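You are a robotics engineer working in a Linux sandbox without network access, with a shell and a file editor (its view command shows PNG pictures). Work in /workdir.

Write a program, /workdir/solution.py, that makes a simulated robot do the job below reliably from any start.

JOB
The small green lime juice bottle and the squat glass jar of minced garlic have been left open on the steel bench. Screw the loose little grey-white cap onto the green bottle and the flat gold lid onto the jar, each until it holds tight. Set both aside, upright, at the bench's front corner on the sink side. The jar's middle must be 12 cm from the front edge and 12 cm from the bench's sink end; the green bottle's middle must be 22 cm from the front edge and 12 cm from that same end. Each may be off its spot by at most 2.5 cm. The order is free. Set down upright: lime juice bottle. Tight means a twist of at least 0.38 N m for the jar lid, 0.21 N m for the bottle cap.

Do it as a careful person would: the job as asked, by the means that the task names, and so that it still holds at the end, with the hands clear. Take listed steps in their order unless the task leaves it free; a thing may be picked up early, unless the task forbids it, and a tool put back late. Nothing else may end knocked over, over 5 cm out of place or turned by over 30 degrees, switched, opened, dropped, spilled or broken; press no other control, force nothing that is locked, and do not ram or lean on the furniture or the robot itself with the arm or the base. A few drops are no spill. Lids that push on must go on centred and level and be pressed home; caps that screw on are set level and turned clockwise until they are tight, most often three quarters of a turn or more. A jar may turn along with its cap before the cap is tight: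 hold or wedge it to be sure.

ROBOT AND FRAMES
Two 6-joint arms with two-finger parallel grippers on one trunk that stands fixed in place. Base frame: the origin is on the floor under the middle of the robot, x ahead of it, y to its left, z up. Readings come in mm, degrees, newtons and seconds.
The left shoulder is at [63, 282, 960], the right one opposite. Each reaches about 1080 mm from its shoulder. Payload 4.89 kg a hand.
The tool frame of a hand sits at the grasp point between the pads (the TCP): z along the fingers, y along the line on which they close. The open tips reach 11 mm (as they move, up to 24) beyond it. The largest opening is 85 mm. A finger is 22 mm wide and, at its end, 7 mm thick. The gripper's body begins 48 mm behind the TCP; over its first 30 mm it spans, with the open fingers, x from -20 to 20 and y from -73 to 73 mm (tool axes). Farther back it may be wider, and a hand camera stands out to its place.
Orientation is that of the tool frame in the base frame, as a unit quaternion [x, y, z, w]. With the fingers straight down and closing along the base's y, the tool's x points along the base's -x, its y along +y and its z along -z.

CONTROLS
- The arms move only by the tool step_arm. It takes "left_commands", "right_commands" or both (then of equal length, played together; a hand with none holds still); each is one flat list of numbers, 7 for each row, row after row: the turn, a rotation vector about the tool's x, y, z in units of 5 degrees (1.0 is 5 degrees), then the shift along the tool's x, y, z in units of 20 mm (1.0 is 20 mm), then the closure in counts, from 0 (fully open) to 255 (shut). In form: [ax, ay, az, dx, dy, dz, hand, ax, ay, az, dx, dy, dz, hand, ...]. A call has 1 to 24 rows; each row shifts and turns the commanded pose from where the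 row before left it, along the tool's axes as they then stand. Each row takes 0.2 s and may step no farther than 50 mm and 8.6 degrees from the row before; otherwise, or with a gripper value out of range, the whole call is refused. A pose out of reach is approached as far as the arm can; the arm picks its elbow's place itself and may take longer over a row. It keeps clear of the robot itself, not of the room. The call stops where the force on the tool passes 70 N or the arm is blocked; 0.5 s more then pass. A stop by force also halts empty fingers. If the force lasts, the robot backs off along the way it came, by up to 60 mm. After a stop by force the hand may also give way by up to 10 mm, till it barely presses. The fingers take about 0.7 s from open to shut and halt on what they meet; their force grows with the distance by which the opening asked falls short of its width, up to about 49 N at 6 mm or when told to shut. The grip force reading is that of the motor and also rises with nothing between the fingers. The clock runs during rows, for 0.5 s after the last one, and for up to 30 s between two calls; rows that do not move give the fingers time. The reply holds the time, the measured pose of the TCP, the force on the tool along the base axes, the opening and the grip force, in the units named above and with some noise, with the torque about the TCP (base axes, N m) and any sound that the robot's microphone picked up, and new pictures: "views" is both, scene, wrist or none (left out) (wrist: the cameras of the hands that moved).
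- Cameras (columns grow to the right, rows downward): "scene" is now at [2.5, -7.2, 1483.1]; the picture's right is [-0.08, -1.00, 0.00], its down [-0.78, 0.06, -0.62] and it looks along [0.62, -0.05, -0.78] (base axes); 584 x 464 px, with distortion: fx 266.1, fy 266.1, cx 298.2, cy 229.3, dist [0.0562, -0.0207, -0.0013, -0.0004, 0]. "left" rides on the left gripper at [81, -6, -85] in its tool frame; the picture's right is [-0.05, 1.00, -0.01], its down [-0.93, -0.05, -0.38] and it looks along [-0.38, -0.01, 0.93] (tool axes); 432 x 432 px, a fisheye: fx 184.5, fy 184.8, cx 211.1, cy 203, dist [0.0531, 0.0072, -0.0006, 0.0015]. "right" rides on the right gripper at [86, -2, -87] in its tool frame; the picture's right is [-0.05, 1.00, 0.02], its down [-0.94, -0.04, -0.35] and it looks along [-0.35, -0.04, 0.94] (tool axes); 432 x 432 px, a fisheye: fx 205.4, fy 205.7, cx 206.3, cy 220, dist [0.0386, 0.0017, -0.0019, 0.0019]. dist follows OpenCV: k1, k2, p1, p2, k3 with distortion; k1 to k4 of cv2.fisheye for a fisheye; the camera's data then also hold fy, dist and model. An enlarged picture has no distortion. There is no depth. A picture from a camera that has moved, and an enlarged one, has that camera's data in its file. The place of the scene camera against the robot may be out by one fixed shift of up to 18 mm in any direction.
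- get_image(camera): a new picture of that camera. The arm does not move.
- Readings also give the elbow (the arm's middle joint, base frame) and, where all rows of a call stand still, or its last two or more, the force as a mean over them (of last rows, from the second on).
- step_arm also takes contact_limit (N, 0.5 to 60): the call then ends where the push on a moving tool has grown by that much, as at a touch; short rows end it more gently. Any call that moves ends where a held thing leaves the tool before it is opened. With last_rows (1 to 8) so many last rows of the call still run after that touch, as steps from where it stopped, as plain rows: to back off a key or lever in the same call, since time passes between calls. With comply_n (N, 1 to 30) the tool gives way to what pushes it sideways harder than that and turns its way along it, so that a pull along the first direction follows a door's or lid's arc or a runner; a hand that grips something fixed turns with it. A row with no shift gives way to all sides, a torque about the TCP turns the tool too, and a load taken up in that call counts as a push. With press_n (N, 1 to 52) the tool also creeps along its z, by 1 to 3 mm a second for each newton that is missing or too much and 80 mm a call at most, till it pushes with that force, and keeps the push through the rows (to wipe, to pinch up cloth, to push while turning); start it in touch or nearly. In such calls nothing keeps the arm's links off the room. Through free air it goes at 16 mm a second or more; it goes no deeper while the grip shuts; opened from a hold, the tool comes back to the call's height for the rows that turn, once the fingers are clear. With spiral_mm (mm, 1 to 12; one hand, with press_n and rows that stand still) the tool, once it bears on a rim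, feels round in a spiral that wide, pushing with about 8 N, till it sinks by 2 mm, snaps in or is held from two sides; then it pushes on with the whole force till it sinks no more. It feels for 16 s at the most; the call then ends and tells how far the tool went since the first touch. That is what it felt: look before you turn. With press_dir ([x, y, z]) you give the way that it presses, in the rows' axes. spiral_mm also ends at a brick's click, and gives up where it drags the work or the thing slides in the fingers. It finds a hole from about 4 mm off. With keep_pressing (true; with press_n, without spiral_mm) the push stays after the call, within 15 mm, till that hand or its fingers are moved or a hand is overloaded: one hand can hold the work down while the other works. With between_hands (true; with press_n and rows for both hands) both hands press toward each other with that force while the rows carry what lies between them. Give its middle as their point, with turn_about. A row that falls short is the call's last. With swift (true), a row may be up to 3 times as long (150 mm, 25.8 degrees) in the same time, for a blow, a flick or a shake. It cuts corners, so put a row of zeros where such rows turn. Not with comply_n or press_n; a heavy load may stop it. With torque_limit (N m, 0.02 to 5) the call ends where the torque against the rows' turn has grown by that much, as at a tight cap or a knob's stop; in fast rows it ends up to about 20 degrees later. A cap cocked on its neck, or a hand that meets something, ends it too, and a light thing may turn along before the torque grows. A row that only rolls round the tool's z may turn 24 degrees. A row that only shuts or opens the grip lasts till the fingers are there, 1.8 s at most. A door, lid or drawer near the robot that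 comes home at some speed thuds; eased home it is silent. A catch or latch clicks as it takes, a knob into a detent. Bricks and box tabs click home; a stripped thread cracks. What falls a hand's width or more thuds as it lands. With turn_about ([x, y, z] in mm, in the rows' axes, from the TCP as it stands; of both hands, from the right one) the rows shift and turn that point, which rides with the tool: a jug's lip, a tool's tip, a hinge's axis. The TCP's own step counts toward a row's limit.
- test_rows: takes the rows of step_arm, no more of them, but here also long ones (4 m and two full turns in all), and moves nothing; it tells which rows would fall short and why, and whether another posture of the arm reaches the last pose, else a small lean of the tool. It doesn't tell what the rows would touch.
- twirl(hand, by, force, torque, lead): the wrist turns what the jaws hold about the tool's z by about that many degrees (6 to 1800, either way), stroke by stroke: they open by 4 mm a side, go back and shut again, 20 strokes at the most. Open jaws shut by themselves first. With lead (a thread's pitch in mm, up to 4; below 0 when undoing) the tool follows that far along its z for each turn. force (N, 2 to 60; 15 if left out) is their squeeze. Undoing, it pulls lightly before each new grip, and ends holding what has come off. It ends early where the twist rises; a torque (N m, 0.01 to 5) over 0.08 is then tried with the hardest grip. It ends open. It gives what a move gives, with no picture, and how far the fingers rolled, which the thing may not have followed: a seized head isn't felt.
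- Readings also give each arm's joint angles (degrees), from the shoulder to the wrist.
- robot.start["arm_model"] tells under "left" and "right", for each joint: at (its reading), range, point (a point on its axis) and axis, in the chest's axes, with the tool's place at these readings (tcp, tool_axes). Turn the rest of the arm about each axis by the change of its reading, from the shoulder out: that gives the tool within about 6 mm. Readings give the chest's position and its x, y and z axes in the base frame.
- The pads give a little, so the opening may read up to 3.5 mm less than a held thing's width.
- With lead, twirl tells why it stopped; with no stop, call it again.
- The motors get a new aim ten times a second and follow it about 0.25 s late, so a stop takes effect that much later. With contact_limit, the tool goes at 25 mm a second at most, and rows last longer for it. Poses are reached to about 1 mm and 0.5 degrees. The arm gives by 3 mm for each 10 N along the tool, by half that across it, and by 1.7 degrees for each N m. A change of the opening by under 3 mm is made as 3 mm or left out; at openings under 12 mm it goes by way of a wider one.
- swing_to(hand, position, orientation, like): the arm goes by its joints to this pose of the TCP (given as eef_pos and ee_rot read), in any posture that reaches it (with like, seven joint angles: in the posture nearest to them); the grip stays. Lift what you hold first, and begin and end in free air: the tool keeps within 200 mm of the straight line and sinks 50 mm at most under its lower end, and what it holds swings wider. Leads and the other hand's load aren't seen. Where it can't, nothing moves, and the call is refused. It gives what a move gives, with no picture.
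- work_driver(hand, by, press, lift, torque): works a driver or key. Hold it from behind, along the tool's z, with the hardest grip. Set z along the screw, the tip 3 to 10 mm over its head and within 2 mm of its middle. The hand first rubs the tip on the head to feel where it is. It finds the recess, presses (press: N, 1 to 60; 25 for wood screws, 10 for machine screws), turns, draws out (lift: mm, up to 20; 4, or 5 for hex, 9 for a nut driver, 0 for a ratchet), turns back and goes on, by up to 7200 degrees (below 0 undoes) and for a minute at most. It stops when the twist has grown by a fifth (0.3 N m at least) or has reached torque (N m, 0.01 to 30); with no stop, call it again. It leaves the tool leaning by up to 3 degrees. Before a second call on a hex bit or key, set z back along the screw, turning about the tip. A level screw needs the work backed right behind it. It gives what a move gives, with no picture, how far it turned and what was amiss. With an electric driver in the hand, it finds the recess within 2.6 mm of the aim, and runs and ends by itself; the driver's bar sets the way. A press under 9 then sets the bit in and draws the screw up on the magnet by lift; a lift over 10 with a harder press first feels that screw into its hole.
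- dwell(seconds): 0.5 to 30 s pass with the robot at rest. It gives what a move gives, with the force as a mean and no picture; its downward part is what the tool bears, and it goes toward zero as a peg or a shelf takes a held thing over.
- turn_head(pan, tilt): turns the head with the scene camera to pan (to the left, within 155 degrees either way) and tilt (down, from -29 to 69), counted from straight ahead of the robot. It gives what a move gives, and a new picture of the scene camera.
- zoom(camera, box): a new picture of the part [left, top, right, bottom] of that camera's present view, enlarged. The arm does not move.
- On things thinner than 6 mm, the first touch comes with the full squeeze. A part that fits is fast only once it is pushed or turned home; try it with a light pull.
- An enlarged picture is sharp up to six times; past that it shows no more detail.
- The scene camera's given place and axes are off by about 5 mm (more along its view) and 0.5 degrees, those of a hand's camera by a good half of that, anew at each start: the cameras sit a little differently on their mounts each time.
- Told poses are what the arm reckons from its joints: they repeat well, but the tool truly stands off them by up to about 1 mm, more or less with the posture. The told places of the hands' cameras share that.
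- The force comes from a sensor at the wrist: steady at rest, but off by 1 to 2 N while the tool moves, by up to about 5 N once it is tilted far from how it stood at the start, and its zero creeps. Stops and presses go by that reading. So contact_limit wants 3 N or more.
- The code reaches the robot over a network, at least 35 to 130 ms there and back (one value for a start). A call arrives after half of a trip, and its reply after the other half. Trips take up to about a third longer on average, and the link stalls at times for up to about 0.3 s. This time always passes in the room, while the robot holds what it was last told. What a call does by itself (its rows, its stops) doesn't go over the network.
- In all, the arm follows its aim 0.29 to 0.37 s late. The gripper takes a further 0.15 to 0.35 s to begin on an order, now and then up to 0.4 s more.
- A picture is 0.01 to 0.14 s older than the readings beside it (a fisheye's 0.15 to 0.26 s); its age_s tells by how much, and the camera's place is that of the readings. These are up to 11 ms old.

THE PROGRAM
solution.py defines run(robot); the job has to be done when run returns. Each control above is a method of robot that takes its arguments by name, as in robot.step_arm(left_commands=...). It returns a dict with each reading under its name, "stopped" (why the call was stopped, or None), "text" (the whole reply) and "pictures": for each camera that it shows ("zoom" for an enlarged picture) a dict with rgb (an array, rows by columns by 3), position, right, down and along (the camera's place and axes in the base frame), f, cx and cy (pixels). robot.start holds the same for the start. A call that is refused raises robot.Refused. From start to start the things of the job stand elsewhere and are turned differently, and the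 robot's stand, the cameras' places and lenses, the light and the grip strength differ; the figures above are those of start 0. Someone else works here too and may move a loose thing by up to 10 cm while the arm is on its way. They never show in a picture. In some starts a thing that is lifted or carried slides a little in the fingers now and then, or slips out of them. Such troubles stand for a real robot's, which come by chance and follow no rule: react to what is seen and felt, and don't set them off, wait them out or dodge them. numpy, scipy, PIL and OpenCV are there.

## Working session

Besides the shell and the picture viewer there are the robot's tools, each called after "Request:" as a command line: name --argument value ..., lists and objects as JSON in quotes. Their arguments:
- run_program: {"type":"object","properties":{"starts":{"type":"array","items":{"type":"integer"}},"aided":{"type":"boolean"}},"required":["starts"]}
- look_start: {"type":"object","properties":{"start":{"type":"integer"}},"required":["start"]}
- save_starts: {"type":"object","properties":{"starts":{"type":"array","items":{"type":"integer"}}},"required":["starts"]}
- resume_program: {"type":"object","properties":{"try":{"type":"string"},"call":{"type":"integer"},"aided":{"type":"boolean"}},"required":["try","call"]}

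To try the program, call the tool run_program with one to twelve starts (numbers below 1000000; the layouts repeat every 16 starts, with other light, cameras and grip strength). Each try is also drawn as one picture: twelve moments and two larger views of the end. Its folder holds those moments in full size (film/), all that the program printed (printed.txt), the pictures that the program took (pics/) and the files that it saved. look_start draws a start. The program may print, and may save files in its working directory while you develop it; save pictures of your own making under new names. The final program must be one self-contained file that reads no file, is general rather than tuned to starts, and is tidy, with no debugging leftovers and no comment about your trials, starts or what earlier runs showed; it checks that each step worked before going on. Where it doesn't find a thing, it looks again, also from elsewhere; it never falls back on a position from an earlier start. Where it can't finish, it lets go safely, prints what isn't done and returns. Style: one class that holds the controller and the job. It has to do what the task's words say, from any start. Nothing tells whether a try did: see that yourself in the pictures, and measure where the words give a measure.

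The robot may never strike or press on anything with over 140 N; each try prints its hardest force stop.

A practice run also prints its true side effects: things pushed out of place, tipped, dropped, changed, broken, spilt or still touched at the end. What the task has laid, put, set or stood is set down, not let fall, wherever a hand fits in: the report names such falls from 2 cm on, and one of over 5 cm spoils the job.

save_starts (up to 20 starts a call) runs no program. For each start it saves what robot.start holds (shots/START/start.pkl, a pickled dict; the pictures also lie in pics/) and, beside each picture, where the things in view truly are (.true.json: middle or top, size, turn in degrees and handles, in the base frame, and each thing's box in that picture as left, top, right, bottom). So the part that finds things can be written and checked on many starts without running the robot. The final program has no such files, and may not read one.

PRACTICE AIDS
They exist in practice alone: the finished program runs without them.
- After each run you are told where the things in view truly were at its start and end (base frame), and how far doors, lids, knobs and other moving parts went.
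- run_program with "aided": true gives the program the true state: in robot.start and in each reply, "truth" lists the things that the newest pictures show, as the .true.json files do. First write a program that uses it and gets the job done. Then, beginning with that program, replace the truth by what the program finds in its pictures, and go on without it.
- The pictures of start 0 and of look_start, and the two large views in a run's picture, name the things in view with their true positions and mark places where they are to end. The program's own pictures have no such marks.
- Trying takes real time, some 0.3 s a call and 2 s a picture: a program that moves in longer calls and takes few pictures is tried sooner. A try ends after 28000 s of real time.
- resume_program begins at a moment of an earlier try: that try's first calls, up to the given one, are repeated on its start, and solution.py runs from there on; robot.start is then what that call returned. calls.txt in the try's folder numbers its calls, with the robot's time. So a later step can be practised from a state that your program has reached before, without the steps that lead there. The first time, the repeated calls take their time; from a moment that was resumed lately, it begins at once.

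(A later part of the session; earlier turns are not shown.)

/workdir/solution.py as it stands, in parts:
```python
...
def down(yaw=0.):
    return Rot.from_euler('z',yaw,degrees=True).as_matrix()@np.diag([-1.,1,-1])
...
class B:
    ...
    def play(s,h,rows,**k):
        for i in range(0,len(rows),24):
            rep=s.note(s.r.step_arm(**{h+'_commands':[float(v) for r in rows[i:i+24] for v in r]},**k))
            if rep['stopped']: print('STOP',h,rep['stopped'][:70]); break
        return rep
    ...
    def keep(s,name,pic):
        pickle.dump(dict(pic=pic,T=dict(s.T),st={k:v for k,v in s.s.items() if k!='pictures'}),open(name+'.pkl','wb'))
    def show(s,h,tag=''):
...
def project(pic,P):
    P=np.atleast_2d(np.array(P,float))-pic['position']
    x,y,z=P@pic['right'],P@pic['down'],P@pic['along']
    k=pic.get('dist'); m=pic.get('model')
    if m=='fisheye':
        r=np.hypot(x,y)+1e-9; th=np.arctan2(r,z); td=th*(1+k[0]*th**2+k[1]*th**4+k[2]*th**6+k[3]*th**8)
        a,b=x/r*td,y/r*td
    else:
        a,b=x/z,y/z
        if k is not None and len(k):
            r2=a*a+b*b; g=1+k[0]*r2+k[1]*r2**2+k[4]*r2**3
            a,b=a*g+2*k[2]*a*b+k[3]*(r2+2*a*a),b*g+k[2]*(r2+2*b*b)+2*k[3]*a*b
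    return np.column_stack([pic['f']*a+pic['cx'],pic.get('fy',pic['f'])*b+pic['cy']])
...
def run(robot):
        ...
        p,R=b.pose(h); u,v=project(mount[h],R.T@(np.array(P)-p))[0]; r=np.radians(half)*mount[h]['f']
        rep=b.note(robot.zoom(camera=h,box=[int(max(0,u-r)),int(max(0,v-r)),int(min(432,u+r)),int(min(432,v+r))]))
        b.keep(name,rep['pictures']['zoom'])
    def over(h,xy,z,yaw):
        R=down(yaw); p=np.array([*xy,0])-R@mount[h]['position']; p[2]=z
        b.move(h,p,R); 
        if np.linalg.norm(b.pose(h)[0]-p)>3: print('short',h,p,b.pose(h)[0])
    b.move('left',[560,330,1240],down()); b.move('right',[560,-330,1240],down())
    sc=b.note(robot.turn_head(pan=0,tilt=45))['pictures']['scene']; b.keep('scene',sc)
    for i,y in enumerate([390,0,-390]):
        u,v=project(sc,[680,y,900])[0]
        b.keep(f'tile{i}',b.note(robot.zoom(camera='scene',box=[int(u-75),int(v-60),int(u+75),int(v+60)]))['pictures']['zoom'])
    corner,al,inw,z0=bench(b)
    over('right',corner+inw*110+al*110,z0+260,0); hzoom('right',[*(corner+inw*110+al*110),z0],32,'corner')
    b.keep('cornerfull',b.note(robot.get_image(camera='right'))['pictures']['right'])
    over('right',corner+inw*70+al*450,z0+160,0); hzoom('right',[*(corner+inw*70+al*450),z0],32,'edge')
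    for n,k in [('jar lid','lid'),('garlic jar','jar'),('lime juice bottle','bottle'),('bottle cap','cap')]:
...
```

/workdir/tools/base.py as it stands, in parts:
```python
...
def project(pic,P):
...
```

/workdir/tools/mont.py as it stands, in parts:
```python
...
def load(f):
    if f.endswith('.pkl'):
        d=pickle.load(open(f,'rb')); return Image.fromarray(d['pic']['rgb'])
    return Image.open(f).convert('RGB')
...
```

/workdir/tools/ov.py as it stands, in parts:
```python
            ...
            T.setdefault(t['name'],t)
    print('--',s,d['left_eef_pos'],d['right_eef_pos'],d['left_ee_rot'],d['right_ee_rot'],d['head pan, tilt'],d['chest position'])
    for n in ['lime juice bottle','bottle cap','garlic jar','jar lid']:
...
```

View /workdir/pics/m.png

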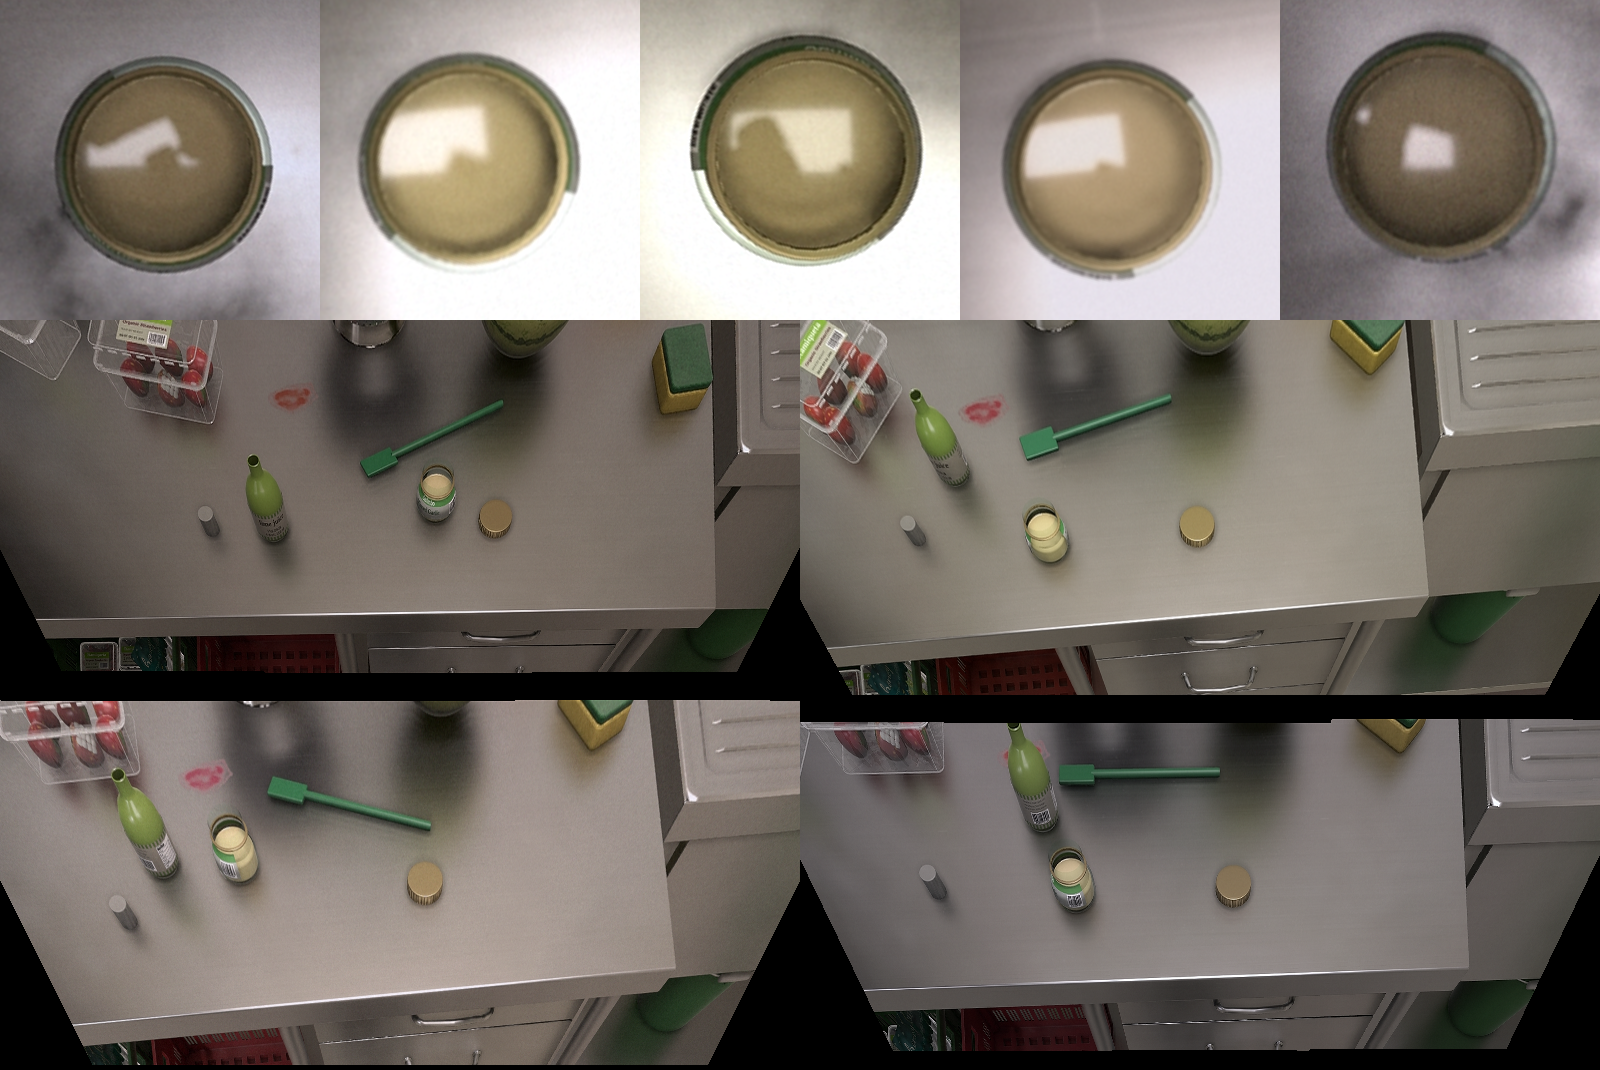

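```bash
cd /workdir && cat > tools/vis.py <<'E'
import sys,json,glob; sys.path.insert(0,'/workdir/tools')
from base import *
import cv2
from scipy.signal import fftconvolve
def plan(pics,c,z,half,res):
    hx,hy=np.broadcast_to(half,2)
    X,Y=np.meshgrid(c[0]+np.arange(-hx,hx,res),c[1]+np.arange(-hy,hy,res),indexing='ij')
    acc=0;W=0
    for pic in pics:
        uv=project(pic,np.column_stack([X.ravel(),Y.ravel(),np.full(X.size,z)])).astype(np.float32).reshape(*X.shape,2)
        h,w=pic['rgb'].shape[:2]
        wt=np.clip(np.minimum(uv,[w-1,h-1]-uv).min(-1),0,None)+1e-6
        acc=acc+cv2.remap(pic['rgb'].astype(np.float32),uv[...,0],uv[...,1],cv2.INTER_LINEAR,borderMode=cv2.BORDER_REPLICATE)*wt[...,None]; W=W+wt
    return dict(L=np.log(acc/W[...,None]+12).astype(np.float32),seen=W>2,xy=np.dstack([X,Y]),res=res)
E
cat > /tmp/a.py <<'E'
import sys; sys.path.insert(0,'tools')
from vis import *
N={'lid':'jar lid','jar':'garlic jar','bottle':'lime juice bottle','cap':'bottle cap'}
for s in range(11):
    line=f'{s:2d}'
    for k,n in N.items():
      for sfx in 'ac':
        d=pickle.load(open(f'runs/009_start{s}/{k}_{sfx}.pkl','rb')); t=d['T'][n]
        z=t['foot_top_z'][1]-{'jar':12,'bottle':30}.get(k,0)
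        v=plan([d['pic']],t['centre'],z,60,.5); L=v['L']; r=np.linalg.norm(v['xy']-t['centre'][:2],axis=-1)
        ch=np.dstack([L[...,0]-L[...,1],(L[...,0]+L[...,1])/2-L[...,2]])
        m=np.median(ch[r<{'cap':7}.get(k,20)],0)-np.median(ch[(r>42)&v['seen']],0)
        line+=f' {k}{sfx} {m[0]:5.2f} {m[1]:5.2f}'
    print(line)
E
python3 /tmp/a.py
```

```text
 0 lida  0.09  0.37 lidc  0.09  0.34 jara  0.08  0.35 jarc  0.07  0.29 bottlea -0.15  0.55 bottlec -0.18  0.48 capa  0.01  0.04 capc -0.01 -0.00
 1 lida  0.10  0.34 lidc  0.11  0.31 jara  0.09  0.33 jarc  0.06  0.26 bottlea -0.13  0.50 bottlec -0.17  0.46 capa  0.01  0.04 capc -0.01 -0.01
 2 lida  0.09  0.34 lidc  0.09  0.34 jara  0.06  0.34 jarc  0.05  0.27 bottlea -0.16  0.46 bottlec -0.20  0.46 capa  0.01  0.04 capc -0.01 -0.01
 3 lida  0.07  0.32 lidc  0.07  0.30 jara  0.07  0.32 jarc  0.04  0.26 bottlea -0.16  0.43 bottlec -0.17  0.40 capa -0.00  0.02 capc -0.01 -0.01
 4 lida  0.09  0.34 lidc  0.09  0.31 jara  0.08  0.32 jarc  0.05  0.26 bottlea -0.14  0.46 bottlec -0.19  0.43 capa -0.00  0.02 capc -0.01 -0.02
 5 lida  0.11  0.32 lidc  0.11  0.29 jara  0.08  0.28 jarc  0.07  0.25 bottlea -0.13  0.48 bottlec -0.16  0.45 capa  0.00  0.02 capc -0.00 -0.00
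 6 lida  0.09  0.29 lidc  0.09  0.28 jara  0.08  0.28 jarc  0.05  0.22 bottlea -0.13  0.42 bottlec -0.16  0.43 capa -0.01  0.02 capc -0.01 -0.00
 7 lida  0.10  0.36 lidc  0.11  0.33 jara  0.08  0.34 jarc  0.06  0.26 bottlea -0.15  0.55 bottlec -0.17  0.46 capa  0.00  0.03 capc -0.01 -0.01
 8 lida  0.13  0.38 lidc  0.09  0.32 jara  0.08  0.35 jarc  0.06  0.26 bottlea -0.15  0.50 bottlec -0.19  0.43 capa  0.00  0.04 capc -0.01 -0.01
 9 lida  0.09  0.28 lidc  0.09  0.27 jara  0.08  0.27 jarc  0.07  0.22 bottlea -0.11  0.42 bottlec -0.15  0.39 capa -0.01  0.02 capc -0.01 -0.01
10 lida  0.11  0.40 lidc  0.11  0.36 jara  0.10  0.39 jarc  0.07  0.33 bottlea -0.18  0.59 bottlec -0.20  0.57 capa  0.01  0.05 capc -0.00 -0.00
```

```bash
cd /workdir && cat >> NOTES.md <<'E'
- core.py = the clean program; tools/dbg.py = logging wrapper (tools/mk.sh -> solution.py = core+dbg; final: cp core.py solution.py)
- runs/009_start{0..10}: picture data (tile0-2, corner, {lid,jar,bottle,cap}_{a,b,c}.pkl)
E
cat > core.py <<'E'
"""Screw the lid onto the garlic jar and the cap onto the lime juice bottle, and set both aside.

Lengths are in mm, angles in degrees, forces in N and twists in N m. Places are in the base frame.
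"""
import cv2
import numpy as np
from scipy import ndimage, optimize
from scipy.spatial.transform import Rotation

HANDS = ("left", "right")
OTHER = {"left": "right", "right": "left"}
CAP_OF = {"jar": "lid", "bottle": "cap"}
TIGHT = {"jar": 0.38, "bottle": 0.21}
GOAL = {"jar": (120, 120), "bottle": (220, 120)}  # from the front edge, from the sink end

# Rough sizes. They guide the search; whatever has to be exact is seen or felt.
RADIUS = {"jar": 32, "bottle": 27, "lid": 27, "cap": 12}
HEIGHT = {"jar": 47, "bottle": 86, "lid": 10.5, "cap": 23}
SINK = {"jar": 4, "bottle": 8.5}  # how far a centred cap drops over the neck
BERTH = {"jar": 95, "bottle": 112, "lid": 0, "cap": 60}  # room that a laden hand leaves a thing
WORKTOP = (760, 1020)  # the bench's top is sought between these heights

TRAVEL = 160  # height of an empty hand over the bench
LIFT = 18  # height of a carried thing over the bench
HOLD_DEPTH = 70  # this near the front edge, a level hand's camera hangs clear of the bench
OPEN, SHUT = 85.0, 0.0


class CapJob:
    """Drives both arms, finds the things and does the job."""

    def __init__(self, robot):
        self.robot = robot
        self.now = dict(robot.start)
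        self.aim = {hand: self.pose(hand) for hand in HANDS}
        self.jaws = dict.fromkeys(HANDS, OPEN)
        self.mount = {hand: self.camera_on_tool(hand) for hand in HANDS}
        self.arm = {hand: self.arm_sizes(hand) for hand in HANDS}
        self.camera_error = {}
        self.scene_error = np.zeros(2)
        self.bench = float(np.mean(WORKTOP))
        self.corner = None
        self.bench_axes = None
        self.place = {}
        self.clutter = {}
        self.cap_level = {}
        self.load = {}
        self.holder = None
        self.tight = set()
        self.aside = set()

    # ------------------------------------------------------------------ the job

    def run(self):
        if self.attempt(self.find_bench):
            for vessel in CAP_OF:
                if self.attempt(self.put_cap_on, vessel):
                    self.attempt(self.tighten, vessel)
                    self.attempt(self.set_aside, vessel)
            for vessel in sorted(self.aside):
                self.attempt(self.set_aside, vessel)
        self.attempt(self.clear_hands)
        undone = [f"the {v} is not closed tight" for v in CAP_OF if v not in self.tight]
        undone += [f"the {v} is not on its spot" for v in CAP_OF if v not in self.aside]
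        print("Not done: " + "; ".join(undone) if undone else "Both are closed tight and set aside.")

    def attempt(self, step, *args, tries=6):
        """Run a step. Where it fails, free the hands, look afresh and begin it again."""
        for count in range(tries):
            try:
                if count:
                    self.clear_hands()
                    if args:
                        self.survey()
                step(*args)
                return True
            except (RuntimeError, self.robot.Refused) as trouble:
                print(step.__name__, *args, "-", trouble)
        return False

    def find_bench(self):
        """Feel the bench's height and measure its front corner on the sink side."""
        hand = "right"
        self.clear_hands()
        tiles = self.scene_tiles()
        corner, axes = self.find_corner(tiles, (700, -100), (330, 520))
        middle = corner + np.array([150, 150]) @ axes
        pictures = []
        for side in (-90, 90):
            self.camera_over(hand, middle, WORKTOP[1] + 130, self.azimuth(hand, middle) + side)
            pictures.append(self.snap(hand, [*middle, self.bench], 28))
        view = self.plan_view(pictures[1:], middle, self.bench, 170, 1.0)
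        room = ndimage.distance_transform_edt(~self.cluttered(view) & view["seen"])
        worth = np.minimum(room, 110) - 0.2 * np.linalg.norm(view["xy"] - middle, axis=-1)
        best = np.unravel_index(worth.argmax(), worth.shape)
        self.require(room[best] > 65, "no bare place on the bench to touch")
        spot = view["xy"][best]
        self.move(hand, [*spot, WORKTOP[1] + 20], self.downward(0))
        self.require(self.lower(hand, WORKTOP[0], pace=5), "the bench was not felt")
        self.rise(hand, 4)
        self.bench = self.feel_height(hand, self.pose(hand)[0][2] - 12)
        (first, axes), (second, other_axes) = (self.find_corner([p], middle, 250) for p in pictures)
        self.require(np.linalg.norm(first - second) < 30, "the views of the corner disagree")
        axes = axes + other_axes
        self.corner, self.bench_axes = (first + second) / 2, axes / np.linalg.norm(axes[0])
        self.rise_clear(hand)
        self.survey(tiles)

    def put_cap_on(self, vessel):
        """Set the cap on the vessel's neck and run it most of the way down the thread."""
        cap = CAP_OF[vessel]
        hand = self.gather(vessel)
        self.sight(hand, vessel)
        rim = self.feel_rim(hand, vessel)
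        self.pinpoint(hand, vessel)
        self.sight(hand, cap)
        self.pinpoint(hand, cap)
        hang = self.grasp(hand, cap)
        position, turn = self.pose(hand)
        offset = np.array([(self.place[cap] - position[:2]) @ turn[:2, 0], 0, hang])
        as_taken = self.cap_in_hand(hand, cap, hang)

        yaw = self.free_side(hand, vessel)
        turn = self.downward(yaw)
        self.carry(hand, self.place[vessel] - self.camera_offset(hand, vessel, turn), turn)
        self.rise(hand, rim + hang + 7 - self.aim[hand][0][2])
        seen = self.measure(hand, vessel, self.place[vessel])
        self.require(seen is not None, f"the {vessel} is no longer where it was")
        self.place[vessel] = seen + turn[:2, :2] @ self.camera_error[hand, vessel]
        turn = self.downward(self.azimuth(hand, self.place[vessel]) + 100)
        self.move(hand, np.r_[self.place[vessel], rim + 7] - turn @ offset, turn, pace=20)
        slid = np.linalg.norm(self.cap_in_hand(hand, cap, hang) - as_taken)
        self.require(slid < 1.5, f"the {cap} slid in the fingers")

        self.seat(hand, vessel, rim, offset)
        self.roll(hand, 210, 15, press_n=5, torque_limit=0.15)
        self.require(not self.now["stopped"], f"the {cap} does not run on the thread")
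        self.cap_level[vessel] = self.pose(hand)[0][2] - self.bench
        del self.place[cap]
        self.let_go(hand)

    def tighten(self, vessel):
        """Hold the vessel with one hand and turn its cap home with the other."""
        cap = CAP_OF[vessel]
        hand = self.nearer_hand(self.whereabouts(vessel))
        spot = self.holding_spot(vessel)
        if np.linalg.norm(self.sight(hand, vessel) - spot) > 8:
            self.relocate(hand, vessel, spot)
            self.sight(hand, vessel)
        place = self.place[vessel]
        self.require(np.linalg.norm(place - spot) < 12, f"the {vessel} is not where it can be held")
        wound_back = self.downward(self.azimuth(hand, place) + 60)
        self.move(hand, [*place, self.bench + TRAVEL], wound_back)
        self.hold(OTHER[hand], vessel)
        self.set_jaws(hand, 2 * RADIUS[cap] + 16)
        level = self.bench + self.cap_level[vessel]
        self.move(hand, [*place, level + 35])
        self.require(not self.lower(hand, level), f"the fingers met the {cap}'s top")
        for _ in range(3):
            rest = self.twist(hand)
            self.close_on(hand, cap)
            self.roll(hand, 144, 3, lead=3, torque_limit=TIGHT[vessel])
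            if self.now["stopped"]:
                break
            self.set_jaws(hand, self.width(hand) + 10)
            self.move(hand, self.aim[hand][0], wound_back)
        borne = 0
        for _ in range(30):
            self.roll(hand, 1.2, 1.2)
            borne = max(borne, self.twist(hand) - rest)
            if borne > 1.5 * TIGHT[vessel]:
                break
        self.require(borne > 1.1 * TIGHT[vessel], f"the {cap} does not come tight")
        self.tight.add(vessel)
        self.let_go(hand)
        self.end_hold()

    def set_aside(self, vessel):
        """Stand the vessel on its spot, unless it is seen to stand there."""
        goal = self.corner + np.array(GOAL[vessel]) @ self.bench_axes
        hand = self.nearer_hand(goal)
        self.aside.discard(vessel)
        if not self.handy(hand, self.whereabouts(vessel)):
            self.bring_to_middle(vessel)
        if np.linalg.norm(self.sight(hand, vessel) - goal) > 8:
            self.relocate(hand, vessel, goal)
            self.require(np.linalg.norm(self.sight(hand, vessel) - goal) < 8, f"the {vessel} is off its spot")
        self.aside.add(vessel)

    # ------------------------------------------------------------------ parts of the job

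    def gather(self, vessel):
        """See that one hand can reach the vessel and its cap, with room to turn. Return that hand."""
        pair = (vessel, CAP_OF[vessel])
        places = [self.whereabouts(name) for name in pair]
        hand = min(HANDS, key=lambda h: max(self.distance(h, place) for place in places))
        neighbours = [self.place[name] for name in CAP_OF if name != vessel and name in self.place]
        hemmed_in = any(np.linalg.norm(other - places[0]) < 95 for other in neighbours)
        for name, place in zip(pair, places):
            if not self.handy(hand, place) or (name == vessel and hemmed_in):
                self.bring_to_middle(name)
        return hand

    def bring_to_middle(self, name):
        """Move a thing to a free place that both hands can reach."""
        hand = self.nearer_hand(self.place[name])
        self.sight(hand, name)
        spots = [self.on_bench(depth, y) for depth in (100, 130, 160) for y in range(-100, 101, 20)]
        spots = [spot for spot in spots if all(self.handy(h, spot) for h in HANDS)]
        self.require(spots, "no place that both hands can reach")
        spot = max(spots, key=lambda s: min(self.room_at(s, name), 150) - 0.1 * abs(s[1]))
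        self.relocate(hand, name, spot)

    def holding_spot(self, vessel):
        """A free place by the front edge, between the arms."""
        spots = [self.on_bench(HOLD_DEPTH, y) for y in range(-160, 161, 20)]
        spot = max(spots, key=lambda s: min(self.room_at(s, vessel), 150) - 0.1 * abs(s[1]))
        self.require(self.room_at(spot, vessel) > 105, f"no room to hold the {vessel}")
        return spot

    def feel_rim(self, hand, vessel):
        """Touch the vessel's rim with the fingertips and return its height."""
        place, expected = self.place[vessel], self.bench + HEIGHT[vessel]
        self.set_jaws(hand, 2 * RADIUS[CAP_OF[vessel]] - 17)
        self.move(hand, [*place, self.bench + TRAVEL], self.grip_turn(hand, vessel, expected))
        self.move(hand, [*place, expected + 42])
        rim = self.feel_height(hand, expected + 8)
        self.rise_clear(hand)
        return rim

    def seat(self, hand, vessel, rim, offset):
        """Lower the cap where the neck most likely is, again and again, until it drops over it."""
        turn = self.aim[hand][1]
        on_rim = np.r_[self.place[vessel], rim] - turn @ offset
        cell, play = 0.2, 0.75
        grid = np.moveaxis(np.mgrid[-4:4:cell, -4:4:cell], 0, -1)
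        chance = (1 + np.sum(grid ** 2, axis=-1) / 0.5) ** -2
        for _ in range(24):
            odds = ndimage.gaussian_filter(chance, 0.5 / cell)
            trial = grid[np.unravel_index(odds.argmax(), odds.shape)]
            self.move(hand, on_rim + np.r_[trial, 3], turn)
            self.require(self.lower(hand, on_rim[2] - SINK[vessel] - 4, pace=1.2, force=3), "the neck was not felt")
            reached = self.pose(hand)[0] - on_rim
            if reached[2] < -0.6 * SINK[vessel]:
                self.place[vessel] = self.place[vessel] + reached[:2]
                return
            chance[np.linalg.norm(grid - reached[:2], axis=-1) < play] *= 0.1
            self.rise(hand, 3 - reached[2])
        raise RuntimeError(f"the {CAP_OF[vessel]} does not drop over the neck")

    def hold(self, hand, vessel):
        """Take the vessel's body from the front, the hand nearly level and its camera underneath."""
        goal, way_in, turn = self.holding_poses(hand, self.place[vessel])
        self.holder = hand, way_in
        for position in way_in:
            self.move(hand, position, turn)
        self.confirm(OTHER[hand], vessel)
        self.require(not self.glide(hand, goal, pace=5, contact_limit=6), "the holding hand met something")
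        self.close_on(hand, vessel)

    def holding_poses(self, hand, place):
        inward, up = np.r_[self.bench_axes[0], 0], np.array([0, 0, 1.0])
        dip = np.radians(10)
        along, camera = np.cos(dip) * inward - np.sin(dip) * up, -np.sin(dip) * inward - np.cos(dip) * up
        goal = np.r_[place, self.bench + 21]
        aside = np.array([0, np.sign(self.arm[hand]["base"][1]), 0])
        way_in = [goal - 80 * inward + 140 * up + 170 * aside, goal - 70 * inward + 10 * up]
        return goal, way_in, np.column_stack([camera, np.cross(along, camera), along])

    def end_hold(self):
        hand, way_in = self.holder
        self.set_jaws(hand, OPEN)
        if self.pose(hand)[0][2] < way_in[0][2] - 10:
            for position in reversed(way_in):
                self.move(hand, position, pace=25)
        self.holder = None
        self.park(hand)

    def relocate(self, hand, name, spot):
        """Pick up a thing that has just been sighted and set it down on the spot."""
        self.grasp(hand, name)
        turn = self.aim[hand][1]
        ahead = np.degrees(np.arctan2(*self.bench_axes[0][::-1]))
        yaw = min(ahead + np.arange(-60, 61, 15),
                  key=lambda y: self.crowding(name, spot, self.downward(y)) + 0.01 * abs(y - ahead))
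        swivel = Rotation.from_euler("z", yaw - self.yaw_of(turn), degrees=True).as_matrix()
        self.carry(hand, spot, swivel @ turn)
        self.put_down(hand)

    def grasp(self, hand, name):
        """Grip a standing thing from above. Return how far under the tool's point its foot is."""
        place = self.place[name]
        part = "cap" if name == "bottle" and name in self.cap_level else name
        level = {"jar": 30, "bottle": self.cap_level.get("bottle", 48), "lid": 21, "cap": 26.5}[name]
        opening = min(OPEN, 2 * RADIUS[part] + 20)
        turn = self.grip_turn(hand, name, self.bench + level)
        place = place - 12 * turn[:2, 2]
        self.set_jaws(hand, opening)
        self.move(hand, self.within_reach(hand, [*place, self.bench + TRAVEL], turn), turn)
        self.move(hand, [*place, self.bench + self.height_of(name) + 42])
        self.confirm(hand, name)
        ground = self.bench
        if name in CAP_OF:
            self.require(not self.lower(hand, ground + level, pace=5), f"the fingers met the {name}'s top")
        else:
            ground = self.feel_height(hand, ground + 10)
            self.require(abs(ground - self.bench) < 4, f"the fingers met something beside the {name}")
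            self.rise(hand, level - self.tip_length(opening))
        self.close_on(hand, part)
        hang = self.pose(hand)[0][2] - ground
        self.load[hand] = name, hang, self.place[name]
        return hang

    def carry(self, hand, spot, turn):
        """Lift the load clear of flat things and take it round the tall ones to above the spot."""
        name = self.load[hand][0]
        self.rise(hand, LIFT)
        position = self.aim[hand][0]
        for point in self.route(name, position[:2], spot):
            self.move(hand, [*point, position[2]], turn, pace=22)

    def put_down(self, hand):
        name, hang, _ = self.load[hand]
        self.require(self.lower(hand, self.bench + hang - 8), f"the {name} did not meet the bench")
        self.place[name] = self.pose(hand)[0][:2]
        self.let_go(hand)

    def let_go(self, hand):
        self.load.pop(hand, None)
        self.set_jaws(hand, min(OPEN, self.width(hand) + 18))
        self.rise_clear(hand)

    def clear_hands(self):
        """Set down whatever is carried, let go of everything and draw both hands back."""
        for hand in HANDS:
            if hand in self.load and self.width(hand) > 8:
                name, hang, origin = self.load[hand]
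                position = self.pose(hand)[0]
                if self.room_at(position[:2], name) < 72:
                    self.rise(hand, 16)
                    for point in self.route(name, position[:2], origin):
                        self.move(hand, [*point, position[2] + 16], pace=22)
                self.put_down(hand)
            self.load.pop(hand, None)
            if self.jaws[hand] == SHUT and not (self.holder and self.holder[0] == hand):
                self.let_go(hand)
        if self.holder:
            self.end_hold()
        for hand in HANDS:
            self.park(hand)

    # ------------------------------------------------------------------ room on the bench

    def on_bench(self, depth, y):
        """The place at this depth behind the front edge and at this y."""
        start = self.corner + depth * self.bench_axes[0]
        return start + self.bench_axes[1] * (y - start[1]) / self.bench_axes[1][1]

    def depth_of(self, place):
        return (place - self.corner) @ self.bench_axes[0]

    def height_of(self, name):
        extra = HEIGHT[CAP_OF[name]] - SINK[name] - 2 if name in self.cap_level else 0
        return HEIGHT[name] + extra

    def room_at(self, spot, but):
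        return min((np.linalg.norm(spot - place) for name, place in self.place.items() if name != but), default=1e3)

    def crowding(self, name, spot, turn):
        """How far the other things reach into the room that a hand at this spot needs."""
        total = 0
        for other, place in self.place.items():
            if other != name:
                span = 78 if other == "bottle" else RADIUS[name] + (35 if other == "jar" else 22)
                gap = np.maximum(np.abs((place - spot) @ turn[:2, :2]) - (20, span), 0)
                total += max(0, RADIUS[other] + 12 - np.linalg.norm(gap))
        return total

    def grip_turn(self, hand, name, z):
        """The hand's turn that leaves its fingers most room. It leans only to reach a far thing."""
        place = self.place[name]
        ahead = self.azimuth(hand, place)
        choices = []
        for yaw in range(-90, 91, 10):
            upright = self.downward(ahead + yaw)
            across, along = np.abs((self.clutter[name] - place) @ upright[:2, :2]).T
            cost = self.crowding(name, place, upright) + 0.01 * abs(yaw)
            cost += 0.1 * np.sum((across < 16) & (along < RADIUS[name] + 22))
            cost += 0.005 * np.sum((across < 25) & (along < 80))
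            for lean in range(0, 41, 5):
                turn = upright @ Rotation.from_euler("y", -lean, degrees=True).as_matrix()
                if self.in_reach(hand, [*place, z + 60], turn):
                    choices.append((cost + 0.2 * lean, turn))
                    break
        self.require(choices, f"the {name} is out of reach")
        return min(choices, key=lambda choice: choice[0])[1]

    def free_side(self, hand, vessel):
        """The yaw at which a low hand has most room while its camera is over the vessel."""
        place, cap = self.place[vessel], CAP_OF[vessel]
        start = self.pose(hand)[0][:2]

        def cost(yaw):
            turn = self.downward(yaw)
            spot = place - self.camera_offset(hand, vessel, turn)
            near = np.linalg.norm(self.clutter[vessel] - spot, axis=1) < 55
            beyond = not self.in_reach(hand, [*spot, self.bench + HEIGHT[vessel] + 45], turn)
            exposed = max(0, abs(self.depth_of(spot) - 160) - 60)
            return (5 * self.crowding(cap, spot, turn) + 0.02 * near.sum() + 0.5 * exposed
                    + 0.1 * np.linalg.norm(spot - start) + 1e3 * beyond)

        return min(self.azimuth(hand, place) + np.arange(-135, 136, 15), key=cost)

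    def route(self, name, start, end):
        """Way points from start to end that give the other things a berth."""
        share = np.linspace(0, 1, 30)[:, None]

        def cost(via):
            path = np.vstack([start + share * (via - start), via + share * (end - via)])
            total = np.linalg.norm(via - start) + np.linalg.norm(end - via)
            for other, place in self.place.items():
                if other != name:
                    gaps = np.linalg.norm(path - place, axis=1)
                    total += 50 * max(0, min(BERTH[other], gaps[0], gaps[-1]) - 2 - gaps.min())
            return total

        ys = np.arange(min(start[1], end[1]) - 120, max(start[1], end[1]) + 121, 30)
        via = min((self.on_bench(depth, y) for depth in range(50, 261, 30) for y in ys), key=cost)
        return [via, end] if cost(via) < cost(end) - 1 else [end]

    # ------------------------------------------------------------------ looking

    def scene_tiles(self):
        """Enlarged pictures of the bench from the head."""
        scene = self.call("turn_head", pan=0, tilt=45)["pictures"]["scene"]
        middles = self.project(scene, np.array([[700, y, self.bench] for y in (390, 0, -390)]))
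        return [self.zoom("scene", scene, middle, (75, 60)) for middle in middles]

    def survey(self, tiles=None):
        """Find roughly where the things are."""
        tiles = tiles or self.scene_tiles()
        self.place = {}
        for name in self.loose_things():
            found = self.detect(tiles, name, self.on_bench(200, 60), (240, 600), 1.0, afar=True)
            if found is not None:
                self.place[name] = found[0] + self.scene_error

    def loose_things(self):
        return [*CAP_OF, *(cap for vessel, cap in CAP_OF.items() if vessel not in self.cap_level)]

    def whereabouts(self, name):
        """Where a thing was last seen. One that the head did not see is sought with the hands' cameras."""
        for y in (0, -160, -320, 160, 320, 480):
            for depth in (90, 250):
                if name in self.place:
                    return self.place[name]
                spot = self.on_bench(depth, y)
                self.glance(self.nearer_hand(spot), name, spot, 110)
        self.require(name in self.place, f"the {name} was not found")
        return self.place[name]

    def glance(self, hand, name, spot, scope):
        """Look down on a spot for a thing, and note it and what lies round it. Tell if it was seen."""
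        self.park(OTHER[hand])
        ahead = self.azimuth(hand, spot)
        side = 90 if self.wrap(self.yaw_of(self.aim[hand][1]) - ahead) > 0 else -90
        self.camera_over(hand, spot, self.bench + TRAVEL, ahead + side, name)
        picture = self.snap(hand, [*spot, self.bench], 22 if scope < 60 else 28)
        found = self.detect([picture], name, spot, scope, 0.6)
        if found is None:
            return False
        error = self.pose(hand)[1][:2, :2] @ self.error_for(hand, name)
        view = self.plan_view([picture], found[0], self.bench + 5, 130, 1.0)
        points = view["xy"][self.cluttered(view)]
        apart = np.linalg.norm(points - found[0], axis=1) > 1.25 * RADIUS[name] + 3
        self.clutter[name] = points[apart & (self.depth_of(points) > 12)] + error
        self.place[name] = found[0] + error
        return True

    def sight(self, hand, name):
        """Find a thing to about a millimetre, from straight above."""
        for _ in range(3):
            spot = self.whereabouts(name)
            if not self.glance(hand, name, spot, 50) and not self.glance(hand, name, spot, 120):
                del self.place[name]
            elif np.linalg.norm(self.place[name] - spot) < 10:
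                if not any(key[0] == hand for key in self.camera_error):
                    self.pinpoint(hand, name)
                return self.place[name]
        raise RuntimeError(f"the {name} could not be located")

    def pinpoint(self, hand, name):
        """Measure a thing with the hand turned both ways; that cancels the camera's error and reveals it."""
        spot = self.place[name]
        ahead = self.azimuth(hand, spot)
        side = 90 if self.wrap(self.yaw_of(self.aim[hand][1]) - ahead) > 0 else -90
        seen = []
        for yaw in (ahead + side, ahead - side):
            self.camera_over(hand, spot, self.bench + TRAVEL, yaw, name)
            seen.append(self.measure(hand, name, spot))
            self.require(seen[-1] is not None, f"the {name} is no longer where it was")
        error = (seen[0] - seen[1]) / 2 @ self.pose(hand)[1][:2, :2]
        if any(key[0] == hand for key in self.camera_error) and np.linalg.norm(error - self.error_for(hand, name)) > 2:
            self.camera_error = {key: value for key, value in self.camera_error.items() if key[0] != hand}
            raise RuntimeError(f"the views of the {name} disagree")
        self.camera_error[hand, name] = error
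        self.place[name] = (seen[0] + seen[1]) / 2

    def measure(self, hand, name, spot):
        """The exact middle of the thing under the camera, as that camera has it."""
        z = self.bench + self.outline(name)[0]
        lens = self.pose(hand)[0][2] - self.mount[hand]["position"][2]
        picture = self.snap(hand, [*spot, z], max(10, np.degrees(np.arctan2(RADIUS[name] + 16, lens - z))))
        found = self.detect([picture], name, spot, 18, 0.4)
        return None if found is None else self.refine(picture, *found, z)[:2]

    def confirm(self, hand, name):
        """Check at the last moment that the thing still stands under the hand."""
        place = self.place[name]
        picture = self.snap(hand, [*place, self.bench + self.outline(name)[0]], 24)
        self.require(self.detect([picture], name, place, 12, 0.6, afar=True) is not None,
                     f"the {name} is no longer where it was")

    def cap_in_hand(self, hand, cap, hang):
        """The middle and radius of the held cap's top, in the tool's frame."""
        position, turn = self.pose(hand)
        top = position + turn[:, 2] * (hang - HEIGHT[cap])
        picture = dict(self.snap(hand, top, 10 + 0.45 * RADIUS[cap]))
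        picture.update({key: self.mount[hand][key] for key in ("position", "right", "down", "along")})
        view = self.plan_view([picture], (0, 0), hang - HEIGHT[cap], RADIUS[cap] + 18, 0.3)
        score, radius = self.rings(view, 0.85 * RADIUS[cap], 1.15 * RADIUS[cap])
        score[np.linalg.norm(view["xy"], axis=-1) > 11] = 0
        best = np.unravel_index(score.argmax(), score.shape)
        return self.refine(picture, view["xy"][best], radius[best], hang - HEIGHT[cap])

    def error_for(self, hand, name):
        """What to add, in the tool's x and y, to a place that this hand's camera gives."""
        known = [error for key, error in self.camera_error.items() if key[0] == hand]
        return self.camera_error.get((hand, name), np.mean(known, axis=0) if known else np.zeros(2))

    def camera_offset(self, hand, name, turn):
        return turn[:2, :2] @ (self.mount[hand]["position"][:2] + self.error_for(hand, name))

    def camera_over(self, hand, spot, z, yaw, name=None):
        turn = self.downward(yaw)
        self.move(hand, self.within_reach(hand, [*(spot - self.camera_offset(hand, name, turn)), z], turn), turn)

    def camera_on_tool(self, hand):
        position, turn = self.pose(hand)
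        camera = dict(self.robot.start["pictures"][hand])
        camera["position"] = camera["position"] - position
        camera.update({key: camera[key] @ turn for key in ("position", "right", "down", "along")})
        return camera

    def snap(self, hand, point, angle):
        """An enlarged picture from a hand's camera, to this angle round a point."""
        position, turn = self.pose(hand)
        camera = self.mount[hand]
        middle = self.project(camera, (np.array(point) - position) @ turn)
        return self.zoom(hand, camera, middle, np.radians(angle) * camera["f"])

    def zoom(self, name, camera, middle, half):
        size = camera["rgb"].shape[1::-1]
        box = np.r_[np.clip(middle - half, 0, size), np.clip(middle + half, 0, size)]
        return self.call("zoom", camera=name, box=[int(value) for value in box])["pictures"]["zoom"]

    # ------------------------------------------------------------------ pictures

    def outline(self, name):
        """Height and radius of the circle that a thing shows from above."""
        if name == "jar":
            return (self.height_of(name), RADIUS["lid"]) if name in self.cap_level else (38, 26)
        return (46 if name == "bottle" else HEIGHT[name]), RADIUS[name]

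    def detect(self, pictures, name, spot, scope, cell, afar=False):
        """Seek a standing thing within the scope round a spot. Return its middle and radius, or None."""
        level, size = self.outline(name)
        view = self.plan_view(pictures, spot, self.bench + level, np.add(scope, size + 25), cell)
        red, yellow = np.moveaxis(view["tint"], -1, 0)
        ring, radius = self.rings(view, 0.84 * size, 1.17 * size)
        busy = self.disc_mean(view, np.abs(view["edges"]), 0.72 * size)
        if name == "bottle":
            lime = (yellow > 0.2) & (red < -0.15 * yellow) & (red > -0.8 * yellow)
            colour = self.disc_mean(view, lime, size)
            score = colour - self.disc_mean(view, lime, 1.9 * size, 1.3 * size)
            score = score if afar else ring * (score > 0.45)
        elif name == "cap":
            grey = self.disc_mean(view, np.hypot(red, yellow) < 0.12, size)
            score = (ring - busy) * (grey > 0.8)
        else:
            gold = self.disc_mean(view, (yellow > 0.12) & (red > -0.1 * yellow) & (red < 0.7 * yellow), 0.8 * size)
            mouth = self.disc_mean(view, np.abs(view["edges"]), 0.88 * size, 0.7 * size)
            if name == "jar" and name not in self.cap_level:
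                score = (0.3 + ring) * np.minimum(gold / 0.55, 1) * np.clip(mouth / 0.25 - 0.2, 0, 1)
            else:
                score = (ring - mouth) * (gold > 0.8)
        inside = np.all(np.abs(view["xy"] - spot) <= scope, axis=-1) & view["seen"]
        inside &= np.all((view["xy"] - self.corner) @ self.bench_axes.T > -15, axis=-1)
        score = np.where(inside, score, 0)
        best = np.unravel_index(score.argmax(), score.shape)
        self.last = score, view
        return (view["xy"][best], radius[best]) if score[best] > 0.35 else None

    def refine(self, picture, middle, radius, z):
        """Shift a circle until the edges near it are most nearly concentric. Return x, y and radius."""
        view = self.plan_view([picture], middle, z, radius + 10, 0.2)
        radii = np.arange(radius - 3, radius + 3, 0.15)
        spokes = np.exp(1j * np.linspace(0, 2 * np.pi, 180, endpoint=False))
        circles = radii[:, None] * spokes

        def profile(centre):
            x, y = (centre - view["xy"][0, 0])[:, None, None] + np.array([circles.real, circles.imag])
            slope = ndimage.map_coordinates(view["slope"], [x / 0.2, y / 0.2], order=1)
            return np.mean(np.maximum((slope / spokes ** 2).real, 0) ** 0.35, axis=1)

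        start = middle + np.array([[0, 0], [0.4, 0], [0, 0.4]])
        centre = optimize.minimize(lambda c: -np.sum(profile(c) ** 4) ** 0.25, middle, method="Nelder-Mead",
                                   options={"initial_simplex": start, "xatol": 0.01}).x
        return np.r_[centre, radii[profile(centre).argmax()]]

    def find_corner(self, pictures, middle, scope):
        """The bench's front corner at the sink, and the directions inward from its two edges."""
        view = self.plan_view(pictures, middle, self.bench, scope, 1.0)
        points, edges = view["xy"][view["seen"]] - middle, view["edges"][view["seen"]]

        def lines(angle, chosen):
            normal = np.array([np.cos(angle), np.sin(angle)])
            index = np.rint(points[chosen] @ normal + 1000).astype(int)
            votes = np.bincount(index, (edges[chosen] * np.exp(-2j * angle)).real, 2000)
            counts = np.bincount(index, minlength=2000)
            return ndimage.uniform_filter1d(votes / np.maximum(counts, 0.5 * counts.max()), 2)

        def innermost(strength):
            self.require(strength.max() > 0.2, "the bench's edge was not seen")
            peaks = (strength == ndimage.maximum_filter1d(strength, 9)) & (strength > 0.5 * strength.max())
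            return np.flatnonzero(peaks)[-1] - 1000.5

        beside = points[:, 1] > -100
        angle = max(np.radians(np.arange(-15, 15, 0.25)), key=lambda a: lines(a, beside).max())
        axes = np.array([[np.cos(angle), np.sin(angle)], [-np.sin(angle), np.cos(angle)]])
        front = innermost(lines(angle, beside))
        depth = points @ axes[0] - front
        end = innermost(lines(angle + np.pi / 2, (depth > 10) & (depth < 300) & (points[:, 1] < -40)))
        return middle + np.array([front, end]) @ axes, axes

    def plan_view(self, pictures, middle, z, scope, cell):
        """Redraw pictures as a map of the level z, with its tints against the steel and its sharp edges."""
        sides = [np.arange(-half, half, cell) + centre for centre, half in zip(middle, np.broadcast_to(scope, 2))]
        xy = np.dstack(np.meshgrid(*sides, indexing="ij"))
        total, weights = 0, 0
        for picture in pictures:
            pixels = self.project(picture, np.dstack([xy, np.full(xy.shape[:2], z)])).astype(np.float32)
            border = np.minimum(pixels, np.subtract(picture["rgb"].shape[1::-1], 1) - pixels).min(axis=-1)
            weight = np.maximum(border, 1e-6)[..., None]
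            total = total + weight * cv2.remap(picture["rgb"].astype(np.float32), pixels, None,
                                               cv2.INTER_LINEAR, borderMode=cv2.BORDER_REPLICATE)
            weights = weights + weight
        light = np.log(total / weights + 12).astype(np.float32)
        seen = weights[..., 0] > 3
        self.require(seen.any(), "the place is out of view")
        fine = max(0.9, 0.45 / cell)
        smooth = cv2.GaussianBlur(light, (0, 0), fine)
        tint = smooth @ np.array([[1, 0.5], [-1, 0.5], [0, -1]], np.float32)
        steel = tint[seen]
        steel = steel[steel[:, 1] < np.percentile(steel[:, 1], 20) + 0.12]
        detail = smooth - cv2.GaussianBlur(light, (0, 0), 5 * fine)
        slope = np.mean((np.gradient(detail, axis=0) + 1j * np.gradient(detail, axis=1)) ** 2, axis=-1) * fine ** 2
        grain = max(10 * np.median(np.abs(slope[seen])), 0.008 ** 2)
        return {"xy": xy, "cell": cell, "seen": seen, "tint": tint - np.median(steel, axis=0),
                "slope": slope * seen, "edges": slope / (np.abs(slope) + grain) * seen}

    @staticmethod
    def cluttered(view):
        sharp = ndimage.uniform_filter(np.abs(view["edges"]), 3) > 0.6
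        return (sharp | (np.linalg.norm(view["tint"], axis=-1) > 0.25)) & view["seen"]

    @staticmethod
    def rings(view, smallest, largest):
        """For each cell, how much of the best circle round it is an edge, and that circle's radius."""
        cell = view["cell"]
        reach = int(largest / cell) + 3
        x, y = np.mgrid[-reach:reach + 1, -reach:reach + 1]
        spin = np.exp(2j * np.arctan2(y, x))
        radii = np.arange(smallest, largest, cell)
        scores = []
        for radius in radii:
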